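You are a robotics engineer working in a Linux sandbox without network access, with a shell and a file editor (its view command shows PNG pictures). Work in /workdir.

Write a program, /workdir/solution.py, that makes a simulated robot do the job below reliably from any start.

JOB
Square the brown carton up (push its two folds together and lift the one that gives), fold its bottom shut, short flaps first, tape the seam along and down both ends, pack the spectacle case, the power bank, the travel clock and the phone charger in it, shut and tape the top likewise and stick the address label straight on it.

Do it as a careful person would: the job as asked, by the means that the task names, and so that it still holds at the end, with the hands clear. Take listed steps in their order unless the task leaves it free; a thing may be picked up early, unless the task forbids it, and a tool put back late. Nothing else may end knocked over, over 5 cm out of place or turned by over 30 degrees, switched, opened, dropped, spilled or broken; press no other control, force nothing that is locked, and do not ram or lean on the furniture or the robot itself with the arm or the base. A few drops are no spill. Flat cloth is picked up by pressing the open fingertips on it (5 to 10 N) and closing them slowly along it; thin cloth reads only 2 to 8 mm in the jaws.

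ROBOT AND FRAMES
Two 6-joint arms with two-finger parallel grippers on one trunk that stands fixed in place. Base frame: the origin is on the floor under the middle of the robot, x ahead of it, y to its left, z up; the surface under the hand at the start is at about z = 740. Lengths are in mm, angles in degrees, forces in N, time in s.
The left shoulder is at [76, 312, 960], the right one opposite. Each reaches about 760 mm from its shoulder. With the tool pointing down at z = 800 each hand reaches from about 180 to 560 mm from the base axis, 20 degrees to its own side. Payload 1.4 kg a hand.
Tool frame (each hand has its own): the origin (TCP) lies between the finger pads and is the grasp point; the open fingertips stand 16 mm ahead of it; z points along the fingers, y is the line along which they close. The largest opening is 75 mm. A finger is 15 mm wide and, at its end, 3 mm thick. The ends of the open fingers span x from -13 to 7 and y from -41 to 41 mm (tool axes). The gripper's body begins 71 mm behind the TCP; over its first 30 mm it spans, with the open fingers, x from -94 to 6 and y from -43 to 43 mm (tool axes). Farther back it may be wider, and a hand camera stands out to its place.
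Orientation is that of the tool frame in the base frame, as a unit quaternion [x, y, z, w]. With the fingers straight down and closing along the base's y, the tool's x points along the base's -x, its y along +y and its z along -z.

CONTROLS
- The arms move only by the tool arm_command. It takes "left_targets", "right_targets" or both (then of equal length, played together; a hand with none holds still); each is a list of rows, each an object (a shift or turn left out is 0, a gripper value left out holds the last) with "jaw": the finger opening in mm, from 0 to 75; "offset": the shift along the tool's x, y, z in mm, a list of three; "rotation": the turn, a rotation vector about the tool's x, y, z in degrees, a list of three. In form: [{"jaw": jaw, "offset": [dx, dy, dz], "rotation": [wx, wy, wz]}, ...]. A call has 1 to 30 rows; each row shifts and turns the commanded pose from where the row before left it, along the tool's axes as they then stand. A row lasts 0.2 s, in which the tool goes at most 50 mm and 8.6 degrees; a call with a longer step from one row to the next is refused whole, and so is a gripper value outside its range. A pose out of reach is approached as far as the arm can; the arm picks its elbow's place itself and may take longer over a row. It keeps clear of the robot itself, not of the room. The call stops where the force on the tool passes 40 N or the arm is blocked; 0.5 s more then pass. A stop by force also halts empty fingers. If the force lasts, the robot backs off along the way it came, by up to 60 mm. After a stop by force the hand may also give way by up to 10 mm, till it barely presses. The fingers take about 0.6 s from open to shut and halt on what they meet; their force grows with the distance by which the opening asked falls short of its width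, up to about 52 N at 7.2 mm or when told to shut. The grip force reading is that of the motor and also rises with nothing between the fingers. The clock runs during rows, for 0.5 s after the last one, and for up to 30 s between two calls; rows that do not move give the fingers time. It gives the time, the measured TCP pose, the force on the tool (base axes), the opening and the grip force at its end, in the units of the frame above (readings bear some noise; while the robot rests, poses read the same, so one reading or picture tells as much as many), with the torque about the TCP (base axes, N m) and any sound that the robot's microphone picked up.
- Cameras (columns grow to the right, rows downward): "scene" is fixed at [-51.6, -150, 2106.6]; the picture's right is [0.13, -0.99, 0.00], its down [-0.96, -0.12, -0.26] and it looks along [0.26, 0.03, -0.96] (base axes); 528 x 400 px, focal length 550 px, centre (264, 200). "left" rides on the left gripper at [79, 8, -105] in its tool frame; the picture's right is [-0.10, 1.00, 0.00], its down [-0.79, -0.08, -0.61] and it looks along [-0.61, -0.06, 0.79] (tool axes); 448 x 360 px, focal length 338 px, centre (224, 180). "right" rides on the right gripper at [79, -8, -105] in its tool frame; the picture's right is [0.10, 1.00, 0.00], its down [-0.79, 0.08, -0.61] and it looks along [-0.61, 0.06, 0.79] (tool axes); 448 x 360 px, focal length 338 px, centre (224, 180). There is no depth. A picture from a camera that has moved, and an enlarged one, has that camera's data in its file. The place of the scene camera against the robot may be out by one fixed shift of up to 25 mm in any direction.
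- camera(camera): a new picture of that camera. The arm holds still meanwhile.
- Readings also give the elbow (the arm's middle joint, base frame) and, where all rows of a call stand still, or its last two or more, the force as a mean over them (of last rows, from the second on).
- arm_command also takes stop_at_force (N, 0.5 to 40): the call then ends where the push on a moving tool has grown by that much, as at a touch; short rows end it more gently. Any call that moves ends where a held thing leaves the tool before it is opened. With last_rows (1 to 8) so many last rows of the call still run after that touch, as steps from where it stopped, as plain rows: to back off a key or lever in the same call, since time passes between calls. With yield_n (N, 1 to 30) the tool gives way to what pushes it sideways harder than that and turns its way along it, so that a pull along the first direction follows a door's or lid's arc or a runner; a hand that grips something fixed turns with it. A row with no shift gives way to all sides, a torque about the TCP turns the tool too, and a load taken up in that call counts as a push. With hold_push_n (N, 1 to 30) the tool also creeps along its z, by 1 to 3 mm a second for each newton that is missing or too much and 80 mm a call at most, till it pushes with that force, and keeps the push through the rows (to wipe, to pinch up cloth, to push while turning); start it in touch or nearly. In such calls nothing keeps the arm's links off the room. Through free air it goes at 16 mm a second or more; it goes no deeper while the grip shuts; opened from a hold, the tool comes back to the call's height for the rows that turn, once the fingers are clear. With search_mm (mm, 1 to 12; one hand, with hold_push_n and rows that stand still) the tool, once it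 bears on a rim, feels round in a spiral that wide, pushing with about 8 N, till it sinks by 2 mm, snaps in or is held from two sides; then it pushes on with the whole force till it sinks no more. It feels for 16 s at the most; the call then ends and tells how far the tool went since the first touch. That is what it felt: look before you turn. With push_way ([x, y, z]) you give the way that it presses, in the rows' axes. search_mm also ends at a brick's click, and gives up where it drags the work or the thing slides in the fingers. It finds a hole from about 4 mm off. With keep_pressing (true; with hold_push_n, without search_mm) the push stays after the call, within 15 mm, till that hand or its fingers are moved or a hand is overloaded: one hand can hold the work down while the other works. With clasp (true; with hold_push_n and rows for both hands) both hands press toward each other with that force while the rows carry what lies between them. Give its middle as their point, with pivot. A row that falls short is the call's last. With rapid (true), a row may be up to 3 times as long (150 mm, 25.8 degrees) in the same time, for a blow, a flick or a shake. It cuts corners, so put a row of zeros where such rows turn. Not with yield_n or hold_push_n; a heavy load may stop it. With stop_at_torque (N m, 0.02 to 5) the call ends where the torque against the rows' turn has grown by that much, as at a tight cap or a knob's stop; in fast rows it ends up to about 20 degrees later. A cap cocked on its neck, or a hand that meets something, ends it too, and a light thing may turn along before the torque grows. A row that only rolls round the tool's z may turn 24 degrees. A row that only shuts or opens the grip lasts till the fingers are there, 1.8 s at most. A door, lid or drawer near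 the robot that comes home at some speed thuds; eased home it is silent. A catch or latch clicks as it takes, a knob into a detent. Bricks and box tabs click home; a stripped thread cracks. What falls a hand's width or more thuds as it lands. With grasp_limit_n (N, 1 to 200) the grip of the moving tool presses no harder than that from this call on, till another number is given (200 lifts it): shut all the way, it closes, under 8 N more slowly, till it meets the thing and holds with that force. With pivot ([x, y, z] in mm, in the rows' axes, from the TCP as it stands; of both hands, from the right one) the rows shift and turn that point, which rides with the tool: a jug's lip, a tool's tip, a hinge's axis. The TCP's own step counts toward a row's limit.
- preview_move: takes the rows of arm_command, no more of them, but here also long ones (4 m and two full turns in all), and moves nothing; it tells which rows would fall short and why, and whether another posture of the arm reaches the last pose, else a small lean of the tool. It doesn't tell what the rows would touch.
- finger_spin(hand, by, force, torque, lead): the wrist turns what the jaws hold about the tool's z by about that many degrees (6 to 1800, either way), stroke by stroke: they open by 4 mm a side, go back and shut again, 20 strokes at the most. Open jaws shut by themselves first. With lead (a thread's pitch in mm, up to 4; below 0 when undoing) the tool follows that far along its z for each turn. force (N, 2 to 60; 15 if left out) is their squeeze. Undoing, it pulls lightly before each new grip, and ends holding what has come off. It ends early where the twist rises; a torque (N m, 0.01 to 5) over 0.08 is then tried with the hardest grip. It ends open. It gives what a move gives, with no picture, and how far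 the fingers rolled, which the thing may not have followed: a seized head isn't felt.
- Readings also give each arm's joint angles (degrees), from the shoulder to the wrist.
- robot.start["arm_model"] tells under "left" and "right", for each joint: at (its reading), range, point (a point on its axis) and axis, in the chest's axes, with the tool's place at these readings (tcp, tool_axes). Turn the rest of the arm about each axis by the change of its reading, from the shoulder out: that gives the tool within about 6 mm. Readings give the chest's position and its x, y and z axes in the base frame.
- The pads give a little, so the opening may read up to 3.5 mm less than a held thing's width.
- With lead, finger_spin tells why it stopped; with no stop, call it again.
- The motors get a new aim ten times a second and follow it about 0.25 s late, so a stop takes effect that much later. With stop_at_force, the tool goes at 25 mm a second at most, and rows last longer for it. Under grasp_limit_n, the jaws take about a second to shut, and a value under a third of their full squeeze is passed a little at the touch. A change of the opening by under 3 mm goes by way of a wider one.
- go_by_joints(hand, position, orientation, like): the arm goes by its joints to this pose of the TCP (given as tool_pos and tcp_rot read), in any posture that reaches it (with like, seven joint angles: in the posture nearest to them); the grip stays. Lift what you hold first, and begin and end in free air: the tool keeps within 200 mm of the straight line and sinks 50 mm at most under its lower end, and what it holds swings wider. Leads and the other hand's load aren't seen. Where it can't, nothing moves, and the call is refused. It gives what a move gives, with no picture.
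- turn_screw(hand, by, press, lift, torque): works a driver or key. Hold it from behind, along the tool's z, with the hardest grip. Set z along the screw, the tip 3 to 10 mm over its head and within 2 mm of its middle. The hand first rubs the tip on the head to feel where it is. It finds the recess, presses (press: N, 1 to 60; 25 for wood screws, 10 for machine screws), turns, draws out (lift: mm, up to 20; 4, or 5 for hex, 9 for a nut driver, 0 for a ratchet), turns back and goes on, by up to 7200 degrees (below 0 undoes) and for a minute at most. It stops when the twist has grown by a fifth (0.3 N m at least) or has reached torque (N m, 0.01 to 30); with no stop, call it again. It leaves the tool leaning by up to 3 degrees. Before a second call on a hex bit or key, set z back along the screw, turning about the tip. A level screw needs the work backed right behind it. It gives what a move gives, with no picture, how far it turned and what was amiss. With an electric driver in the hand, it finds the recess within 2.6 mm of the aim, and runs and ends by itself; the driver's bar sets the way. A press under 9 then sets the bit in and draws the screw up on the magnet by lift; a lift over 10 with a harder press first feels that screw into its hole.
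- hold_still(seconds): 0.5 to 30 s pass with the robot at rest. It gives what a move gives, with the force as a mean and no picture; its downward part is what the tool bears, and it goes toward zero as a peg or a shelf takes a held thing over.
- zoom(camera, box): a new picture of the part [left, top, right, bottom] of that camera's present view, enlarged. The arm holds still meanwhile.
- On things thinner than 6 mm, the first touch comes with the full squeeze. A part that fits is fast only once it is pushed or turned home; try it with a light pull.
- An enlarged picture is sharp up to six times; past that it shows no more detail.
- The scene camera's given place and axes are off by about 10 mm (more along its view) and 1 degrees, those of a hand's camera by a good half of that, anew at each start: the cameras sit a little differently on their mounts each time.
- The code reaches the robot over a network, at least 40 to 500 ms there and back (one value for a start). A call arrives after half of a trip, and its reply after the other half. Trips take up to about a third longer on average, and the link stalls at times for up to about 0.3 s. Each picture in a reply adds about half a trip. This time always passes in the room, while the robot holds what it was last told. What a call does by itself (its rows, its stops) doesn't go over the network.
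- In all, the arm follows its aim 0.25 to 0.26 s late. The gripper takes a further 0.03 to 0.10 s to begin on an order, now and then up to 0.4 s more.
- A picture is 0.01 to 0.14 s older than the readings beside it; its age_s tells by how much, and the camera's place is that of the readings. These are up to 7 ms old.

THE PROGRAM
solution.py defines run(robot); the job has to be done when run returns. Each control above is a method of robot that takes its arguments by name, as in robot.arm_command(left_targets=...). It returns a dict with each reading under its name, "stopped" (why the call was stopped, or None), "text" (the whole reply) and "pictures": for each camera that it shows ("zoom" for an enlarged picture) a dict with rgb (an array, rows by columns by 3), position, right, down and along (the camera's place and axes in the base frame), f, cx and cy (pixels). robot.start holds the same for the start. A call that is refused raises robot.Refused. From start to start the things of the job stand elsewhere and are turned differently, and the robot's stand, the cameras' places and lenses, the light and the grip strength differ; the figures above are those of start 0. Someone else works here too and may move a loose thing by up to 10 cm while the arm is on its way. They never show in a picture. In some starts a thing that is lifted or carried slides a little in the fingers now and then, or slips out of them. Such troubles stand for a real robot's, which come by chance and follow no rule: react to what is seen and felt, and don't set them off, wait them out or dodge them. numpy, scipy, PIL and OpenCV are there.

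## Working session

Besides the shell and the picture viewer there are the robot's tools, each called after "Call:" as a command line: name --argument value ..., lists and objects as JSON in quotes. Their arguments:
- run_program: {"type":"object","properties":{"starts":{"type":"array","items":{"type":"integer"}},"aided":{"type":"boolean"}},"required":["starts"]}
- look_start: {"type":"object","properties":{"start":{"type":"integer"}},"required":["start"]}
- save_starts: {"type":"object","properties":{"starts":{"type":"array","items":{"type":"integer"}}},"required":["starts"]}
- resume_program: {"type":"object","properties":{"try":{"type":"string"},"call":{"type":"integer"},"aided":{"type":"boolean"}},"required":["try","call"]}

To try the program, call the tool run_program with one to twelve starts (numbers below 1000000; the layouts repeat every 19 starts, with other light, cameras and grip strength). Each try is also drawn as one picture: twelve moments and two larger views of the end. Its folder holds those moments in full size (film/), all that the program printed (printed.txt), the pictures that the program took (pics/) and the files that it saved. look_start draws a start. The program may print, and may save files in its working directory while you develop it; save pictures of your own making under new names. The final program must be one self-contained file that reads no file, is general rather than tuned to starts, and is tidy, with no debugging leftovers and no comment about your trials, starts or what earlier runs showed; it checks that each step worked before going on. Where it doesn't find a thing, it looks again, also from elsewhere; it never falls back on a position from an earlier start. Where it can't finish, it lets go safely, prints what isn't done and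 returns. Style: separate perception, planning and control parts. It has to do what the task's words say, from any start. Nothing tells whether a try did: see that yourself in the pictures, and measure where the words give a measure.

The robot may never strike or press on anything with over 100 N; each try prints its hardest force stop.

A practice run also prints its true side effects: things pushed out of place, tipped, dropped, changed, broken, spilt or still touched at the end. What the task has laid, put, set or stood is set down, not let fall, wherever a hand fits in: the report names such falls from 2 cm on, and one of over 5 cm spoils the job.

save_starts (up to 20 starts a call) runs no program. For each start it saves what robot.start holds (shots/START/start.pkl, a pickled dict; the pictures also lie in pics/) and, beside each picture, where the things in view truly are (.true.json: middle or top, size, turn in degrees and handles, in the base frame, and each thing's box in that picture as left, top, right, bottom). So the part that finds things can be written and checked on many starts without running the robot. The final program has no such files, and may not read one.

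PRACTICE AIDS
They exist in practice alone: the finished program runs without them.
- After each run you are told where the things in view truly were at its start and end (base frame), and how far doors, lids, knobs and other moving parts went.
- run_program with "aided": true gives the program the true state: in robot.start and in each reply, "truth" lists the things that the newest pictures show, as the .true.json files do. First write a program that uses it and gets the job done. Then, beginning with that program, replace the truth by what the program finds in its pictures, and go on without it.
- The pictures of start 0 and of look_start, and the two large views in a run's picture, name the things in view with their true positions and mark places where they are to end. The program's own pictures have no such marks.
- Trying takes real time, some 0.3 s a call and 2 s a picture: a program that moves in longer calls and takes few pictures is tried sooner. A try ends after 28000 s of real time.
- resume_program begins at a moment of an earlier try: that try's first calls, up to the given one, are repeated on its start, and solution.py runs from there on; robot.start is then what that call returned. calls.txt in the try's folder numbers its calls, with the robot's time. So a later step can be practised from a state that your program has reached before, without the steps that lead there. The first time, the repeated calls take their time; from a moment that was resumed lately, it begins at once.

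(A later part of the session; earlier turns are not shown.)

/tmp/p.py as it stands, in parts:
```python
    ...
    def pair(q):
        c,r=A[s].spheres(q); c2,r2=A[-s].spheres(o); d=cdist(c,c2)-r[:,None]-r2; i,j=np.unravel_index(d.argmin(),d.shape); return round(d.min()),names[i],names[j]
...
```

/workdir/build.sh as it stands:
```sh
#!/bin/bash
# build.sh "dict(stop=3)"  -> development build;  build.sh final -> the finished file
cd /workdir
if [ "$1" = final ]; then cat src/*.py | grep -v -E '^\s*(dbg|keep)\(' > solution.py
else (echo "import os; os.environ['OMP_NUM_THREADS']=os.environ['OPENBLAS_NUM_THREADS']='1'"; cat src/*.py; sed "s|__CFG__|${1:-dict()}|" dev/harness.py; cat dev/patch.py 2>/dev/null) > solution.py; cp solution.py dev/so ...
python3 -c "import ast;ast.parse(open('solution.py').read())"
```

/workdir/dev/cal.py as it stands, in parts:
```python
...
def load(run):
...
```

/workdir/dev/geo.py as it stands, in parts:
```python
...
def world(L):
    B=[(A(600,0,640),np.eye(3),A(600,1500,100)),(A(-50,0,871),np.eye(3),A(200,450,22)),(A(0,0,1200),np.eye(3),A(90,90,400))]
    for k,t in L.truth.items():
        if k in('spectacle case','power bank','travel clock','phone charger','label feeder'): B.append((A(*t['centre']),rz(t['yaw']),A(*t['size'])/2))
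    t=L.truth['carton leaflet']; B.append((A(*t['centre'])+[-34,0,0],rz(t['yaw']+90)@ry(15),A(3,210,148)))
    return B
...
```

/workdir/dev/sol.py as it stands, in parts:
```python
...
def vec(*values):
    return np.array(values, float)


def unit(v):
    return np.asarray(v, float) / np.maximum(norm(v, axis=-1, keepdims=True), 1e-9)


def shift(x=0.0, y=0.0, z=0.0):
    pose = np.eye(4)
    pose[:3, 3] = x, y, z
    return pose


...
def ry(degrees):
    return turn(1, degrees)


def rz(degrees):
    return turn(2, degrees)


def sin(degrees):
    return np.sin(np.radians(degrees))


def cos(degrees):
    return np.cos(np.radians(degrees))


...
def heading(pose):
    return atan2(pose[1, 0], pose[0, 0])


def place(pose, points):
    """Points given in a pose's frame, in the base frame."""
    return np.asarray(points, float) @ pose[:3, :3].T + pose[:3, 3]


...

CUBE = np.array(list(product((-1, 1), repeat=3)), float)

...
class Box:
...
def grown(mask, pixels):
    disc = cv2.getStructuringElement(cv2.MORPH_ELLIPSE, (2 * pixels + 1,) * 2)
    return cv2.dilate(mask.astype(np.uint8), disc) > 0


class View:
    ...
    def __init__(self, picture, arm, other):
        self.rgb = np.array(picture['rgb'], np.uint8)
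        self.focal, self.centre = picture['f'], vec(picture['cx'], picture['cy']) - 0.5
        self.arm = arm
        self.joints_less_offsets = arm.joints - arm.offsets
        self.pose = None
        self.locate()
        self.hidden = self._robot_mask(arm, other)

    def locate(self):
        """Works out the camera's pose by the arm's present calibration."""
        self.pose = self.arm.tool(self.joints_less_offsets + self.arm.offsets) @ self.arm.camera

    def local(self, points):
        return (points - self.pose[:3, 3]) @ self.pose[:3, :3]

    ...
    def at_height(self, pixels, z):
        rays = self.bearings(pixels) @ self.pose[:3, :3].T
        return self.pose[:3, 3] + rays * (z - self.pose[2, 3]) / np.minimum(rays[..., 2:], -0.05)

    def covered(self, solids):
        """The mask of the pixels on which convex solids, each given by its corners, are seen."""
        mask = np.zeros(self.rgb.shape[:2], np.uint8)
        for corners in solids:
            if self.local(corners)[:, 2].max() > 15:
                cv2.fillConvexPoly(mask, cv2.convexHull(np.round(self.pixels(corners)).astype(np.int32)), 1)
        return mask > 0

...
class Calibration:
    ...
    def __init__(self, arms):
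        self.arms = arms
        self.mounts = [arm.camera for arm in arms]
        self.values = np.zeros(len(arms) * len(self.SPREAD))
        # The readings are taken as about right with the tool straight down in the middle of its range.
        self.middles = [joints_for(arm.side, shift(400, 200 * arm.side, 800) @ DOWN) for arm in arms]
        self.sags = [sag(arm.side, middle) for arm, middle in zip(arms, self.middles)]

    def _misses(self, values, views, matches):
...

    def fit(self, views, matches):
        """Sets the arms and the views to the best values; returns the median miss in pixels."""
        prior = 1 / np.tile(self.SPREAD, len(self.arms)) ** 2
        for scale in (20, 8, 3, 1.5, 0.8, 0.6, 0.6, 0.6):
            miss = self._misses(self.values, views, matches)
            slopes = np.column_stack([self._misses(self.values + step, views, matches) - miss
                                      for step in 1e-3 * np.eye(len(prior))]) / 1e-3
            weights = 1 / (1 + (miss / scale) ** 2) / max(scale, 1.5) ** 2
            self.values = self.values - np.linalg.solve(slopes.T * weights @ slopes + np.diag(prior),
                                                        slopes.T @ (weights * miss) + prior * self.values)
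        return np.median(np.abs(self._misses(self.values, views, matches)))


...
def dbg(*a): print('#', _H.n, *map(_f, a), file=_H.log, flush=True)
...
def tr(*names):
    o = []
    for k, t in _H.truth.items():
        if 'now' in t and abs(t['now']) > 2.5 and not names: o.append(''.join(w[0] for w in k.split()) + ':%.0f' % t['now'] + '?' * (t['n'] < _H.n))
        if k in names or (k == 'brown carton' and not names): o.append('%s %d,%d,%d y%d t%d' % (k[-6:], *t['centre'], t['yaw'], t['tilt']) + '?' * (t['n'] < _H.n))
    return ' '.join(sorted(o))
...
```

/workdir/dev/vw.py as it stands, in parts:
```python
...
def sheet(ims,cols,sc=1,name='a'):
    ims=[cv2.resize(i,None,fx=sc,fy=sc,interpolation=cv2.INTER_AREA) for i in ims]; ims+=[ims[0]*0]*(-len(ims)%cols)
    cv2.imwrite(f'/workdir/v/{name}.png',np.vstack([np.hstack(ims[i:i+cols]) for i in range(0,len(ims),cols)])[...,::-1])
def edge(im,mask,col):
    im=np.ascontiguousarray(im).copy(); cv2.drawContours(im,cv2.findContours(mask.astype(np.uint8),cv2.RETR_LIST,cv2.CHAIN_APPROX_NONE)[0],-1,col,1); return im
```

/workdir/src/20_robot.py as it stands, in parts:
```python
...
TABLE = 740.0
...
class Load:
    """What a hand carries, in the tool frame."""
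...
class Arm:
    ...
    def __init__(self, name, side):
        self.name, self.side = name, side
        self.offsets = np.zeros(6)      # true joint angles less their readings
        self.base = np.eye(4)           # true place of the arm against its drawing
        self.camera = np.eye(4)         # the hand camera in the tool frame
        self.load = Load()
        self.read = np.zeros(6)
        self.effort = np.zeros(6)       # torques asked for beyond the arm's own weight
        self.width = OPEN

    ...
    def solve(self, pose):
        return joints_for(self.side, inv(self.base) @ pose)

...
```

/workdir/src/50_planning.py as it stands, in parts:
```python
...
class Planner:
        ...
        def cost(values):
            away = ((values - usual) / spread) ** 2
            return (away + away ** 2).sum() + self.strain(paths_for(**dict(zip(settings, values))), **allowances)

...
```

```bash
cd /workdir/src && cat > 30_things.py <<'EOF'
# ======================================================================================================
# MODELS OF THE THINGS
# ======================================================================================================

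def rounded_block(length, width, low, high, radius, bevel=0.0, centre=(0, 0)):
    """The corners of a block with rounded upright edges and a bevelled top and bottom."""
    angles = np.arange(0, 360, 22.5) + 11.25
    rim = np.column_stack([cos(angles), sin(angles)])
    core = np.sign(rim) * (vec(length, width) / 2 - radius) + centre
    layers = {(low, bevel), (low + bevel, 0), (high - bevel, 0), (high, bevel)}
    return np.vstack([np.column_stack([core + (radius - inset) * 1.01 * rim, np.full(len(rim), z)])
                      for z, inset in layers])


class Thing:
    """A rigid thing on the table. Its frame is on the table top, with x along its length."""

    def __init__(self, name, colours, parts, symmetry=180):
        self.name, self.colours, self.parts, self.symmetry = name, colours, parts, symmetry
        self.pose = None
        self.low, self.high = np.vstack(parts).min(axis=0), np.vstack(parts).max(axis=0)
        self.size = self.high - self.low

    def solids(self, pose=None):
        return [place(self.pose if pose is None else pose, part) for part in self.parts]

    def boxes(self, pose=None):
        return [Box((self.pose if pose is None else pose) @ shift(*(part.min(axis=0) + part.max(axis=0)) / 2),
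                    np.ptp(part, axis=0) / 2) for part in self.parts]


def on_table(x, y, yaw=0.0):
    return shift(x, y, TABLE) @ rz(yaw)


def goods():
    """The things to pack, in the order in which they go in."""
    return [Thing('spectacle case', ('wine',), [rounded_block(135, 52, 0, 34, 18, 7)]),
            Thing('power bank', ('blue',), [rounded_block(92, 52, 0, 23, 6, 2)]),
            Thing('travel clock', ('green',), [rounded_block(54, 54, 0, 26, 8, 2)], 90),
            Thing('phone charger', ('white',), [rounded_block(48, 42, 0, 28, 5, 2)])]


class Gun(Thing):
    """The tape gun, which lies on its side. Its frame is under the roller, with x from the handle to the roller."""

    MIDDLE = 29.0       # the height of its middle plane as it lies
    ROLLER_RADIUS = 12.0
    ROLL = (-106, 60)
    WEIGHT, MASS_CENTRE = 3.7, (-125, 48, MIDDLE)
    SPHERES = vec(0, 0, MIDDLE, 0) + ([(0, 0, z, 13) for z in (-15, 0, 15)] + [(-35, 15, 0, 26), (-160, 65, -20, 15)]
                                      + [(-106 + 27 * cos(a), 60 + 27 * sin(a), 0, 32) for a in range(0, 360, 60)]
                                      + [(x, 30, 0, 17) for x in range(-170, -296, -22)])

    def __init__(self):
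        hub = rounded_block(74, 74, 55, 56, 37, centre=self.ROLL)
        handle = place(shift(-230, 29.5) @ rz(2.2), rounded_block(130, 24, 13, 45, 5, 4))
        super().__init__('tape gun', ('red',), [hub, handle], 360)

    def boxes(self, pose=None):
        pose = self.pose if pose is None else pose
        roll = [Box(pose @ shift(*self.ROLL, 28) @ rz(angle), vec(52, 22, 28)) for angle in range(0, 180, 45)]
        return roll + [Box(pose @ shift(-25, 10, 28), vec(38, 23, 28)), super().boxes(pose)[1]]


LENGTH, WIDTH, CARD = 220.0, 150.0, 3.4         # inside the carton, and the thickness of its card
LONG_WALL, SHORT_WALL, FLAP, TUBE = 101.0, 93.0, 75.0, 252.0
NEAR, FAR, LEFT, RIGHT = range(4)


@dataclass
class Carton:
    """The carton. Its frame is in the middle of its walls, with y along it and z towards the end being worked on."""
    x: float
    y: float
    yaw: float = 0.0
    corner: float = 2.0             # the angle between its walls, 90 when square
    flaps: tuple = (0, 0, 0, 0)     # how far the near, far, left and right flap of that end are folded in
    lying: int = 1                  # 1 with that end towards the robot, -1 away from it, 0 upright
    other_end_shut: bool = False

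    @property
    def pose(self):
        standing = LONG_WALL / 2 + CARD if self.other_end_shut else TUBE / 2
        height = CARD + WIDTH / 2 * sin(self.corner) if self.lying else standing
        return on_table(self.x, self.y, self.yaw) @ shift(z=height) @ ry(-90 * self.lying)

    @property
    def top(self):
        """The frame in the middle of the shut end's outer face."""
        return self.pose @ shift(z=LONG_WALL / 2 + CARD / 2)

    def wall(self, which):
        """A wall's frame, with x pointing out and z as the carton's, and the wall's length and height."""
        across = vec(sin(self.corner), -cos(self.corner), 0) * WIDTH / 2
        if which in (NEAR, FAR):
            return self.pose @ rz(180 * (which == NEAR)) @ shift(*across) @ shift(CARD / 2), LENGTH, LONG_WALL
        end = rz(180 * (which == RIGHT)) @ shift(y=LENGTH / 2) @ rz(self.corner) @ shift(CARD / 2)
        return self.pose @ end, WIDTH, SHORT_WALL

    def flap(self, which, angle):
        """A flap's frame in the middle of its hinge, with z along the flap and x out of its outer face."""
        wall, _, height = self.wall(which)
        return wall @ shift(z=height / 2) @ ry(-angle)

    def wall_boxes(self):
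        """The walls, with the flaps of the other end while these stand open."""
        below = CARD if self.other_end_shut else FLAP
        return [Box(wall @ shift(z=-below / 2), vec(CARD, length + CARD, height + below) / 2)
                for wall, length, height in map(self.wall, range(4))]

    def flap_boxes(self):
        return [Box(self.flap(which, angle) @ shift(z=FLAP / 2), vec(CARD, self.wall(which)[1] - CARD, FLAP) / 2)
                for which, angle in enumerate(self.flaps)]

    def boxes(self):
        return self.wall_boxes() + self.flap_boxes()

    def solids(self):
        flaps = [box.corners() for box in self.flap_boxes()]
        body = [box.corners() for box in self.wall_boxes()]
        return [np.vstack(body + flaps)] if np.ptp(self.flaps) < 8 else [np.vstack(body)] + flaps


EOF
cat > 45_finding.py <<'EOF'
# Colours as (log red/green, log blue/green) less those of the table top, which takes out each camera's cast.
COLOURS = {'table': (0, 0), 'card': (0.1, -0.125), 'orange': (0.25, -0.55), 'red': (0.95, 0.02),
           'wine': (0.62, 0.3), 'blue': (-0.55, 0.62), 'green': (-0.55, -0.18), 'white': (-0.11, 0.2),
           'dark wood': (0.38, 0.05)}


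def tints(rgb):
    """Log red/green, log blue/green and log brightness."""
    logs = np.log(np.asarray(rgb, np.float32) + 4)
    return np.stack([logs[..., 0] - logs[..., 1], logs[..., 2] - logs[..., 1], logs[..., 1]], axis=-1)


def sampled(image, pixels):
    return cv2.remap(image, *np.moveaxis(pixels.astype(np.float32), -1, 0), cv2.INTER_LINEAR)


def table_grid(step=10):
    return np.stack(np.meshgrid(np.arange(100, 800, step), np.arange(-950, 550, step), TABLE, indexing='ij'),
                    axis=-1)[:, :, 0]


def table_tint(views):
    """The colour of the table top in one camera's views: that of the brighter part of what lies at its height."""
    grid = table_grid()[20:45, 30:115]
    seen = np.vstack([tints(sampled(view.rgb, view.pixels(grid)))[view.shows(grid)] for view in views])
    warm = seen[seen[:, 0] - seen[:, 1] > np.percentile(seen[:, 0] - seen[:, 1], 20)]
    return np.median(warm[warm[:, 2] > np.percentile(warm[:, 2], 75)], axis=0)


def filled(mask):
    solid = np.zeros(mask.shape, np.uint8)
    contours, _ = cv2.findContours(mask.astype(np.uint8), cv2.RETR_EXTERNAL, cv2.CHAIN_APPROX_SIMPLE)
    return cv2.drawContours(solid, contours, -1, 1, cv2.FILLED) > 0


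class Silhouette:
    """The part of a view that has certain colours, with points along its edge and their outward normals."""

    COARSE = 4

    def __init__(self, view, colours, behind=()):
        self.view = view
        self.hidden = view.hidden | grown(view.covered(behind), 4)
        mask = view.coloured(colours) & ~self.hidden
        mask = ~grown(~grown(~grown(~mask, 1), 3), 2)
        self.mask = mask if 'card' in colours else filled(mask)
        votes = (2.0 * self.mask - 1) * ~self.hidden
        self.votes = cv2.resize(votes, None, fx=1 / self.COARSE, fy=1 / self.COARSE, interpolation=cv2.INTER_AREA)
        self.points, self.normals = self._edge()

    def _edge(self):
        usable = ~grown(self.hidden, 4)
        usable[:4] = usable[-4:] = usable[:, :4] = usable[:, -4:] = False
        rows, columns = np.nonzero(self.mask & grown(~self.mask, 1) & usable)
        rows, columns = rows[(rows + columns // 2) % 2 == 0], columns[(rows + columns // 2) % 2 == 0]
        slopes = np.gradient(cv2.GaussianBlur(self.mask.astype(np.float32), (0, 0), 2.5))
        normals = -unit(np.column_stack([slopes[1][rows, columns], slopes[0][rows, columns]]))
        points = np.column_stack([columns, rows]).astype(float)
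        if len(points):
            steps = np.arange(-3.5, 4, 0.5)
            across = sampled(self.view.rgb.astype(np.float32), points[:, None] + steps[:, None] * normals[:, None])
            change = norm(across[:, 2:] - across[:, :-2], axis=2) ** 4 + 1e-6
            points += normals * (change @ steps[1:-1] / change.sum(axis=1))[:, None]
        return points, normals

    def blobs(self, height, area):
        """Where, at a height, the patches lie that are not much smaller or larger than an area."""
        _, _, stats, centres = cv2.connectedComponentsWithStats(self.mask.astype(np.uint8))
        places = self.view.at_height(centres[1:], height)
        sizes = stats[1:, cv2.CC_STAT_AREA] * (self.view.local(places)[:, 2] / self.view.focal) ** 2
        return places[(sizes > 0.25 * area) & (sizes < 2.5 * area), :2]

    def overlap(self, solids):
        """The area of the solids' picture that has the colours, less that which has not."""
        canvas = np.zeros(self.votes.shape, np.uint8)
        for corners in solids:
            pixels = (self.view.pixels(corners) + 0.5) / self.COARSE - 0.5
            cv2.fillConvexPoly(canvas, cv2.convexHull(np.round(16 * pixels).astype(np.int32)), 1, shift=4)
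        return self.votes[canvas > 0].sum()

    def offsets(self, solids):
        """How far each edge point lies outside the solids' outline in mm, and whether it faces the same way."""
        offsets, alike = np.full(len(self.points), np.inf), np.zeros(len(self.points), bool)
        for corners in solids:
            pixels = self.view.pixels(corners)
            hull = pixels[cv2.convexHull(pixels.astype(np.float32), returnPoints=False)[:, 0]]
            normals = unit((np.roll(hull, -1, axis=0) - hull) @ [[0, -1], [1, 0]])
            outside = self.points @ normals.T - (hull * normals).sum(axis=1)
            own = outside.max(axis=1)
            alike = np.where(own < offsets, (normals[outside.argmax(axis=1)] * self.normals).sum(axis=1) > 0.8, alike)
            offsets = np.minimum(offsets, own)
        return offsets * norm(self.view.local(solids[0].mean(axis=0))) / self.view.focal, alike

    def tally(self, solids):
        """Counts of pixels: coloured and all within the solids' picture, then the same in a band round it."""
        inside = self.view.covered(solids)
        band = grown(inside, 9) & ~grown(inside, 2)
        return [(part & ~self.hidden & kind).sum() for part in (inside, band) for kind in (self.mask, True)]


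def match_quality(silhouettes, solids):
    """1 where the solids just cover the coloured patches, 0 or less where they have nothing to do with them."""
    coloured, inside, spilt, band = np.sum([silhouette.tally(solids) for silhouette in silhouettes], axis=0)
    return coloured / (inside + 100) - spilt / (band + 20)


def fit_outline(silhouettes, solids_for, start, spread, scales=(8, 5, 3, 2, 1.5, 1.5)):
    """The values, near a start, for which the outline of the solids lies on the silhouettes' edges."""
    def residuals(values):
        solids = solids_for(values)
        offsets, alike = map(np.concatenate, zip(*[silhouette.offsets(solids) for silhouette in silhouettes]))
        return offsets, 0.1 * alike
    return robust_fit(residuals, vec(*start), vec(*spread), scales)


def find_thing(thing, views, behind=(), where=None):
    """The pose of a thing and how well it matches. `where` tells the places at which it may be."""
    silhouettes = [Silhouette(view, thing.colours, behind) for view in views]
    main = thing.parts[0]
    spots = np.vstack([silhouette.blobs(TABLE + main[:, 2].mean(), np.ptp(main, axis=0)[:2].prod())
                       for silhouette in silhouettes])
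    spots = [spot for number, spot in enumerate(spots)
             if (where is None or where(spot)) and not (norm(spots[:number] - spot, axis=1) < 8).any()]

    def pose_for(values):
        return on_table(*values) @ shift(*-main.mean(axis=0)[:2])

    def solids_for(values):
        return thing.solids(pose_for(values))

    best = None, 0.0
    for spot in spots:
        seeing = [one for one in silhouettes if one.view.shows(solids_for((*spot, 0))[0]).mean() > 0.25]
        if seeing:
            start = max(((*spot, yaw) for yaw in range(0, thing.symmetry, 10)),
                        key=lambda values: sum(one.overlap(solids_for(values)) for one in seeing))
            for quarter in (0, 90)[:1 + (thing.size[0] < 1.3 * thing.size[1] and thing.symmetry > 90)]:
                values = fit_outline(seeing, solids_for, start + vec(0, 0, quarter), (30, 30, 30))
                quality = match_quality(seeing, solids_for(values))
                if quality > best[1]:
                    best = pose_for(values), quality
    return best


def find_carton(expected, views, loose=(), roam=60):
    """The carton near where it is expected, and how well it matches. `loose` gives the spread of further values:
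    the angle between its walls, then those of its flaps."""
    silhouettes = [Silhouette(view, ('card', 'tape')) for view in views]
    start = vec(expected.x, expected.y, expected.yaw, expected.corner, *expected.flaps)

    def carton_for(values):
        x, y, yaw, corner, *flaps = np.r_[values, start[len(values):]]
        return replace(expected, x=x, y=y, yaw=yaw, corner=corner, flaps=tuple(flaps))

    shape = carton_for((0, 0, 0)).solids()

    def mismatch(values):
        solids = [place(shift(*values[:2]) @ rz(values[2]), corners) for corners in shape]
        return -sum(silhouette.overlap(solids) for silhouette in silhouettes)

    rough, _ = descend(mismatch, start[:3], vec(roam, roam, roam / 5), 250, np.random.default_rng(0))
    results = []
    for first in (start[:3], rough):
        values = fit_outline(silhouettes, lambda values: carton_for(values).solids(),
                             np.r_[first, start[3:3 + len(loose)]], (30, 30, 10, *loose), (14, 10, 7, 5, 3, 2, 1.5, 1.5))
        results.append((carton_for(values), match_quality(silhouettes, carton_for(values).solids())))
    return max(results, key=lambda result: result[1])


class TableTop:
    """Where the table top is, as a convex outline round the places at which it was seen."""

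    def __init__(self, views):
        grid = table_grid()
        votes = sum((sampled(view.coloured(('table',)).astype(np.float32), view.pixels(grid)) - 0.6) * view.shows(grid)
                    for view in views)
        seen = grown(~grown(votes <= 0, 2), 2)
        self.outline = cv2.convexHull(grid[seen][:, :2].astype(np.float32))

    def room(self, point):
        """How far a point is inside the table's edge."""
        return cv2.pointPolygonTest(self.outline, (float(point[0]), float(point[1])), True)


EOF
cd ..; python3 - <<'EOF'
import sys; sys.path.insert(0,'dev'); from ed import *
rep("CUBE = np.array(",'''def descend(cost, start, spread, trials, rng, enough=-np.inf):
    """Searches for a low cost by random steps that grow smaller; returns the values and their cost."""
    best, least = start, cost(start)
    for step in np.geomspace(1, 0.06, trials):
        if least < enough:
            break
        trial = best + step * spread * rng.normal(size=len(start))
        best, least = min((best, least), (trial, cost(trial)), key=lambda pair: pair[1])
    return best, least


def robust_fit(residuals, start, spread, scales):
    """Gauss-Newton steps that heed outliers less and less. `residuals` gives the errors and their weights."""
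    values = start
    for scale in scales:
        errors, weights = residuals(values)
        slopes = np.column_stack([residuals(values + step)[0] - errors for step in 1e-3 * np.eye(len(start))]) / 1e-3
        weights = weights / (1 + (errors / scale) ** 2 / 2) ** 2 / max(scale / 2, 1) ** 2
        values = values - np.linalg.solve(slopes.T * weights @ slopes + np.diag(spread ** -2),
                                          slopes.T @ (weights * errors) + (values - start) / spread ** 2)
    return values


CUBE = np.array(''')
fn('fit','''
    def fit(self, views, matches):
        """Sets the arms and the views to the best values; returns the median miss in pixels."""
        spread = np.tile(self.SPREAD, len(self.arms))
        best = robust_fit(lambda values: (self._misses(values, views, matches), 0.4), 0 * spread, spread,
                          (25, 10, 4, 2, 1, 0.7, 0.7, 0.7))
        dbg('values', best)
        return np.median(np.abs(self._misses(best, views, matches)))
''')
rep("        self.values = np.zeros(len(arms) * len(self.SPREAD))\n","")
rep("""    def covered(self, solids):""",'''    def shows(self, points):
        """Which points lie in the part of the picture that the robot leaves free."""
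        free = sampled((~self.hidden).astype(np.uint8), self.pixels(points).reshape(1, -1, 2))
        return (free.reshape(points.shape[:-1]) > 0) & (self.local(points)[..., 2] > 50)

    def coloured(self, colours):
        """The mask of the pixels that have one of the named colours."""
        if self._kinds is None:
            tint = tints(cv2.GaussianBlur(self.rgb.astype(np.float32), (0, 0), 0.9)) - self.arm.table_tint
            nearest = np.argmin([(tint[..., 0] - a) ** 2 + (tint[..., 1] - b) ** 2 for a, b in COLOURS.values()], axis=0)
            neutral = np.abs(tint[..., :2] - COLOURS['white']).max(axis=-1) < 0.17
            self._kinds = np.where(neutral & (tint[..., 2] < -0.62), len(COLOURS), nearest).astype(np.uint8)
        return np.isin([*COLOURS, 'black'], colours)[self._kinds]

    def covered(self, solids):''')
rep("""        self.pose = None
        self.locate()""","""        self.pose = self._kinds = None
        self.locate()""")
rep("        self.load = Load()\n","        self.table_tint = np.zeros(3)   # the colour in which that camera sees the table\n        self.load = Load()\n")
EOF
./build.sh; cat > /tmp/c.py <<'EOF'
import sys; sys.path.insert(0,'dev'); from vw import *
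import time
PAL=np.array([(230,220,170),(150,100,50),(255,140,0),(255,0,0),(140,0,60),(0,0,255),(0,200,0),(255,255,255),(90,40,40),(0,0,0)],np.uint8)
ims=[]
for s in(3,9):
  V,t=load(glob.glob(f'runs/050_start{s}/k_*cal.pkl')[0])
  for v in V: v._kinds=None
  for k in(0,1): V[k].arm.table_tint=table_tint(V[k:10:2]); print(V[k].arm.table_tint*10)
  S=V[:10]; top=TableTop(S); print(top.outline[:,0].astype(int).tolist())
  t0=time.time(); c,q=find_carton(Carton(380,-250),S,roam=120); print(c.x,c.y,c.yaw,q,place(shift(*t['brown carton']['centre'])@rz(t['brown carton']['yaw']+90),(0,-75,0)),t['brown carton']['yaw']+90,time.time()-t0)
  beh=[]
  for th in [Thing('label feeder',('black',),[rounded_block(118,120,0,75,5)],90),Gun()]+goods():
    t0=time.time(); th.pose,q=find_thing(th,S,beh if 'white' in th.colours else (),lambda p:top.room(p)>-20); tt=t.get(th.name) or t.get('red '+th.name)
    if th.pose is None: print(th.name,'none'); continue
    beh+=th.solids(); print(th.name,place(th.pose,(-141.5,51,0) if 'gun' in th.name else (0,0,0))[:2],round(heading(th.pose),1),round(q,2),tt and (tt['centre'],tt['yaw']),round(time.time()-t0,1))
  for v in S[3:9]:
    v.coloured(()); ims+=[edge(PAL[v._kinds]//2+v.rgb//2,v.covered(beh+c.solids()),(0,255,255))]
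sheet(ims,4,.85)
EOF
python3 /tmp/c.py
```

```text
[ 1.3 -2.9 51.9]
[ 1.6 -2.8 50.4]
[[790, 530], [700, 530], [340, 470], [330, 450], [320, 300], [320, -680], [330, -700], [440, -810], [470, -830], [650, -830], [790, -700]]
482.984225979239 -338.61460698774255 1.418704499488798 0.9522747677614412 [ 486.3 -338.   742. ] 1.0 0.19997310638427734
label feeder [713.3  37.1] 83.2 0.57 ([709.0, 39.0, 777.0], -95.0) 0.1
tape gun [ 519.8 -641.7] 26.1 0.87 ([523.0, -642.0, 769.0], 28.0) 0.1
spectacle case [423.4  94.7] 150.1 0.88 ([427.0, 91.0, 757.0], -119.0) 0.1
power bank [571.8 193.6] 82.3 0.82 ([577.0, 191.0, 751.0], 172.0) 0.0
travel clock [462.4 -60.2] 66.2 0.36 ([466.0, -63.0, 753.0], 156.0) 0.0
phone charger [553.4  -8.2] 124.6 0.69 ([557.0, 1.0, 754.0], -57.0) 0.1
[ 0.6 -2.  51.5]
[ 1.  -2.2 50.6]
[[790, 540], [710, 540], [660, 530], [240, 360], [180, 310], [170, 290], [160, 230], [160, -290], [170, -630], [180, -650], [210, -670], [310, -710], [630, -820], [650, -820], [790, -670]]
332.86035710982367 -216.92059878552985 1.3844269151253272 0.8895048166573567 [ 340. -220.  742.] 0.0 0.18902015686035156
label feeder [530.4 122.4] 89.3 0.57 ([536.0, 120.0, 777.0], -90.0) 0.1
tape gun [ 378.5 -539.8] 6.6 0.74 ([378.0, -543.0, 769.0], 5.0) 0.1
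spectacle case [221. 198.] 57.4 0.86 ([219.0, 194.0, 757.0], 149.0) 0.0
power bank [362.5  47.3] 14.3 0.79 ([363.0, 45.0, 751.0], 102.0) 0.1
travel clock [379.9 222.6] 23.9 0.64 ([380.0, 220.0, 753.0], 115.0) 0.0
phone charger [505.2 237.8] 103.4 0.7 ([497.0, 243.0, 754.0], 21.0) 0.1
```

View /workdir/v/a.png

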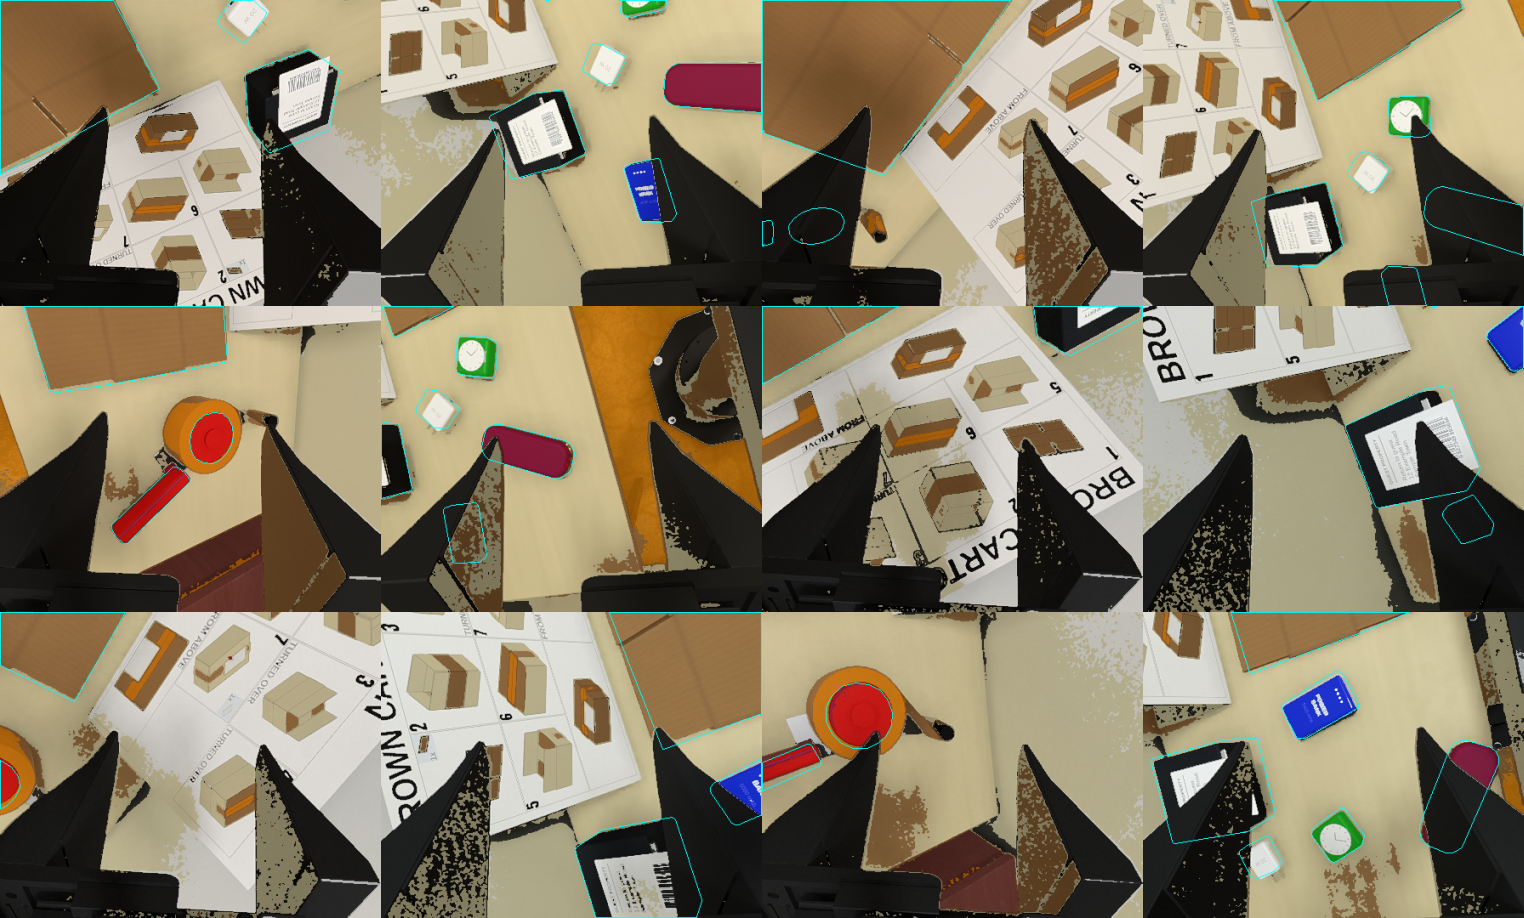

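```bash
cd /workdir; cat > /tmp/c2.py <<'EOF'
import sys; sys.path.insert(0,'dev'); from vw import *
im=np.full((400,1200,3),255,np.uint8); rng=np.random.default_rng(0)
for s in(3,9):
  V,t=load(glob.glob(f'runs/050_start{s}/k_*cal.pkl')[0])
  for k in(0,1): V[k].arm.table_tint=table_tint(V[k:10:2])
  C=shift(*t['brown carton']['centre'])@rz(t['brown carton']['yaw']+90); U=lambda lo,hi,n=900:place(C,rng.uniform(lo,hi,(n,3)))
  for X,col in((np.vstack([U((-120,-310,0),(100,-275,0)),U((-120,-540,0),(150,-480,0)),U((-130,122,0),(60,130,0))]),(0,160,0)),(U((-110,-245,8),(110,95,8)),(200,0,0)),(U((340,-600,0),(450,-400,0),300),(0,0,255)),(U((330,450,0),(450,600,0),300),(0,0,255))):
    for v in V[:10]:
        T_=tints(cv2.GaussianBlur(v.rgb.astype(np.float32),(0,0),.9))-v.arm.table_tint; f=sampled(T_,v.pixels(X)[None])[0][v.shows(X)]
        for a,b,l in f:
            for u in((200+a*900,130-b*900),(550+(a-b)*600,80-l*250),(1000+(a+b)*1200,80-l*250)): cv2.circle(im,(int(u[0]),int(u[1])),0,col)
for x in(200,290,550,610,670,1000,1060): im[::4,x]=0
im[130,:400:4]=im[220,:400:4]=im[80,400::4]=im[205,400::4]=0
sheet([im],1)
EOF
python3 /tmp/c2.py
```

```text
(no output)
```

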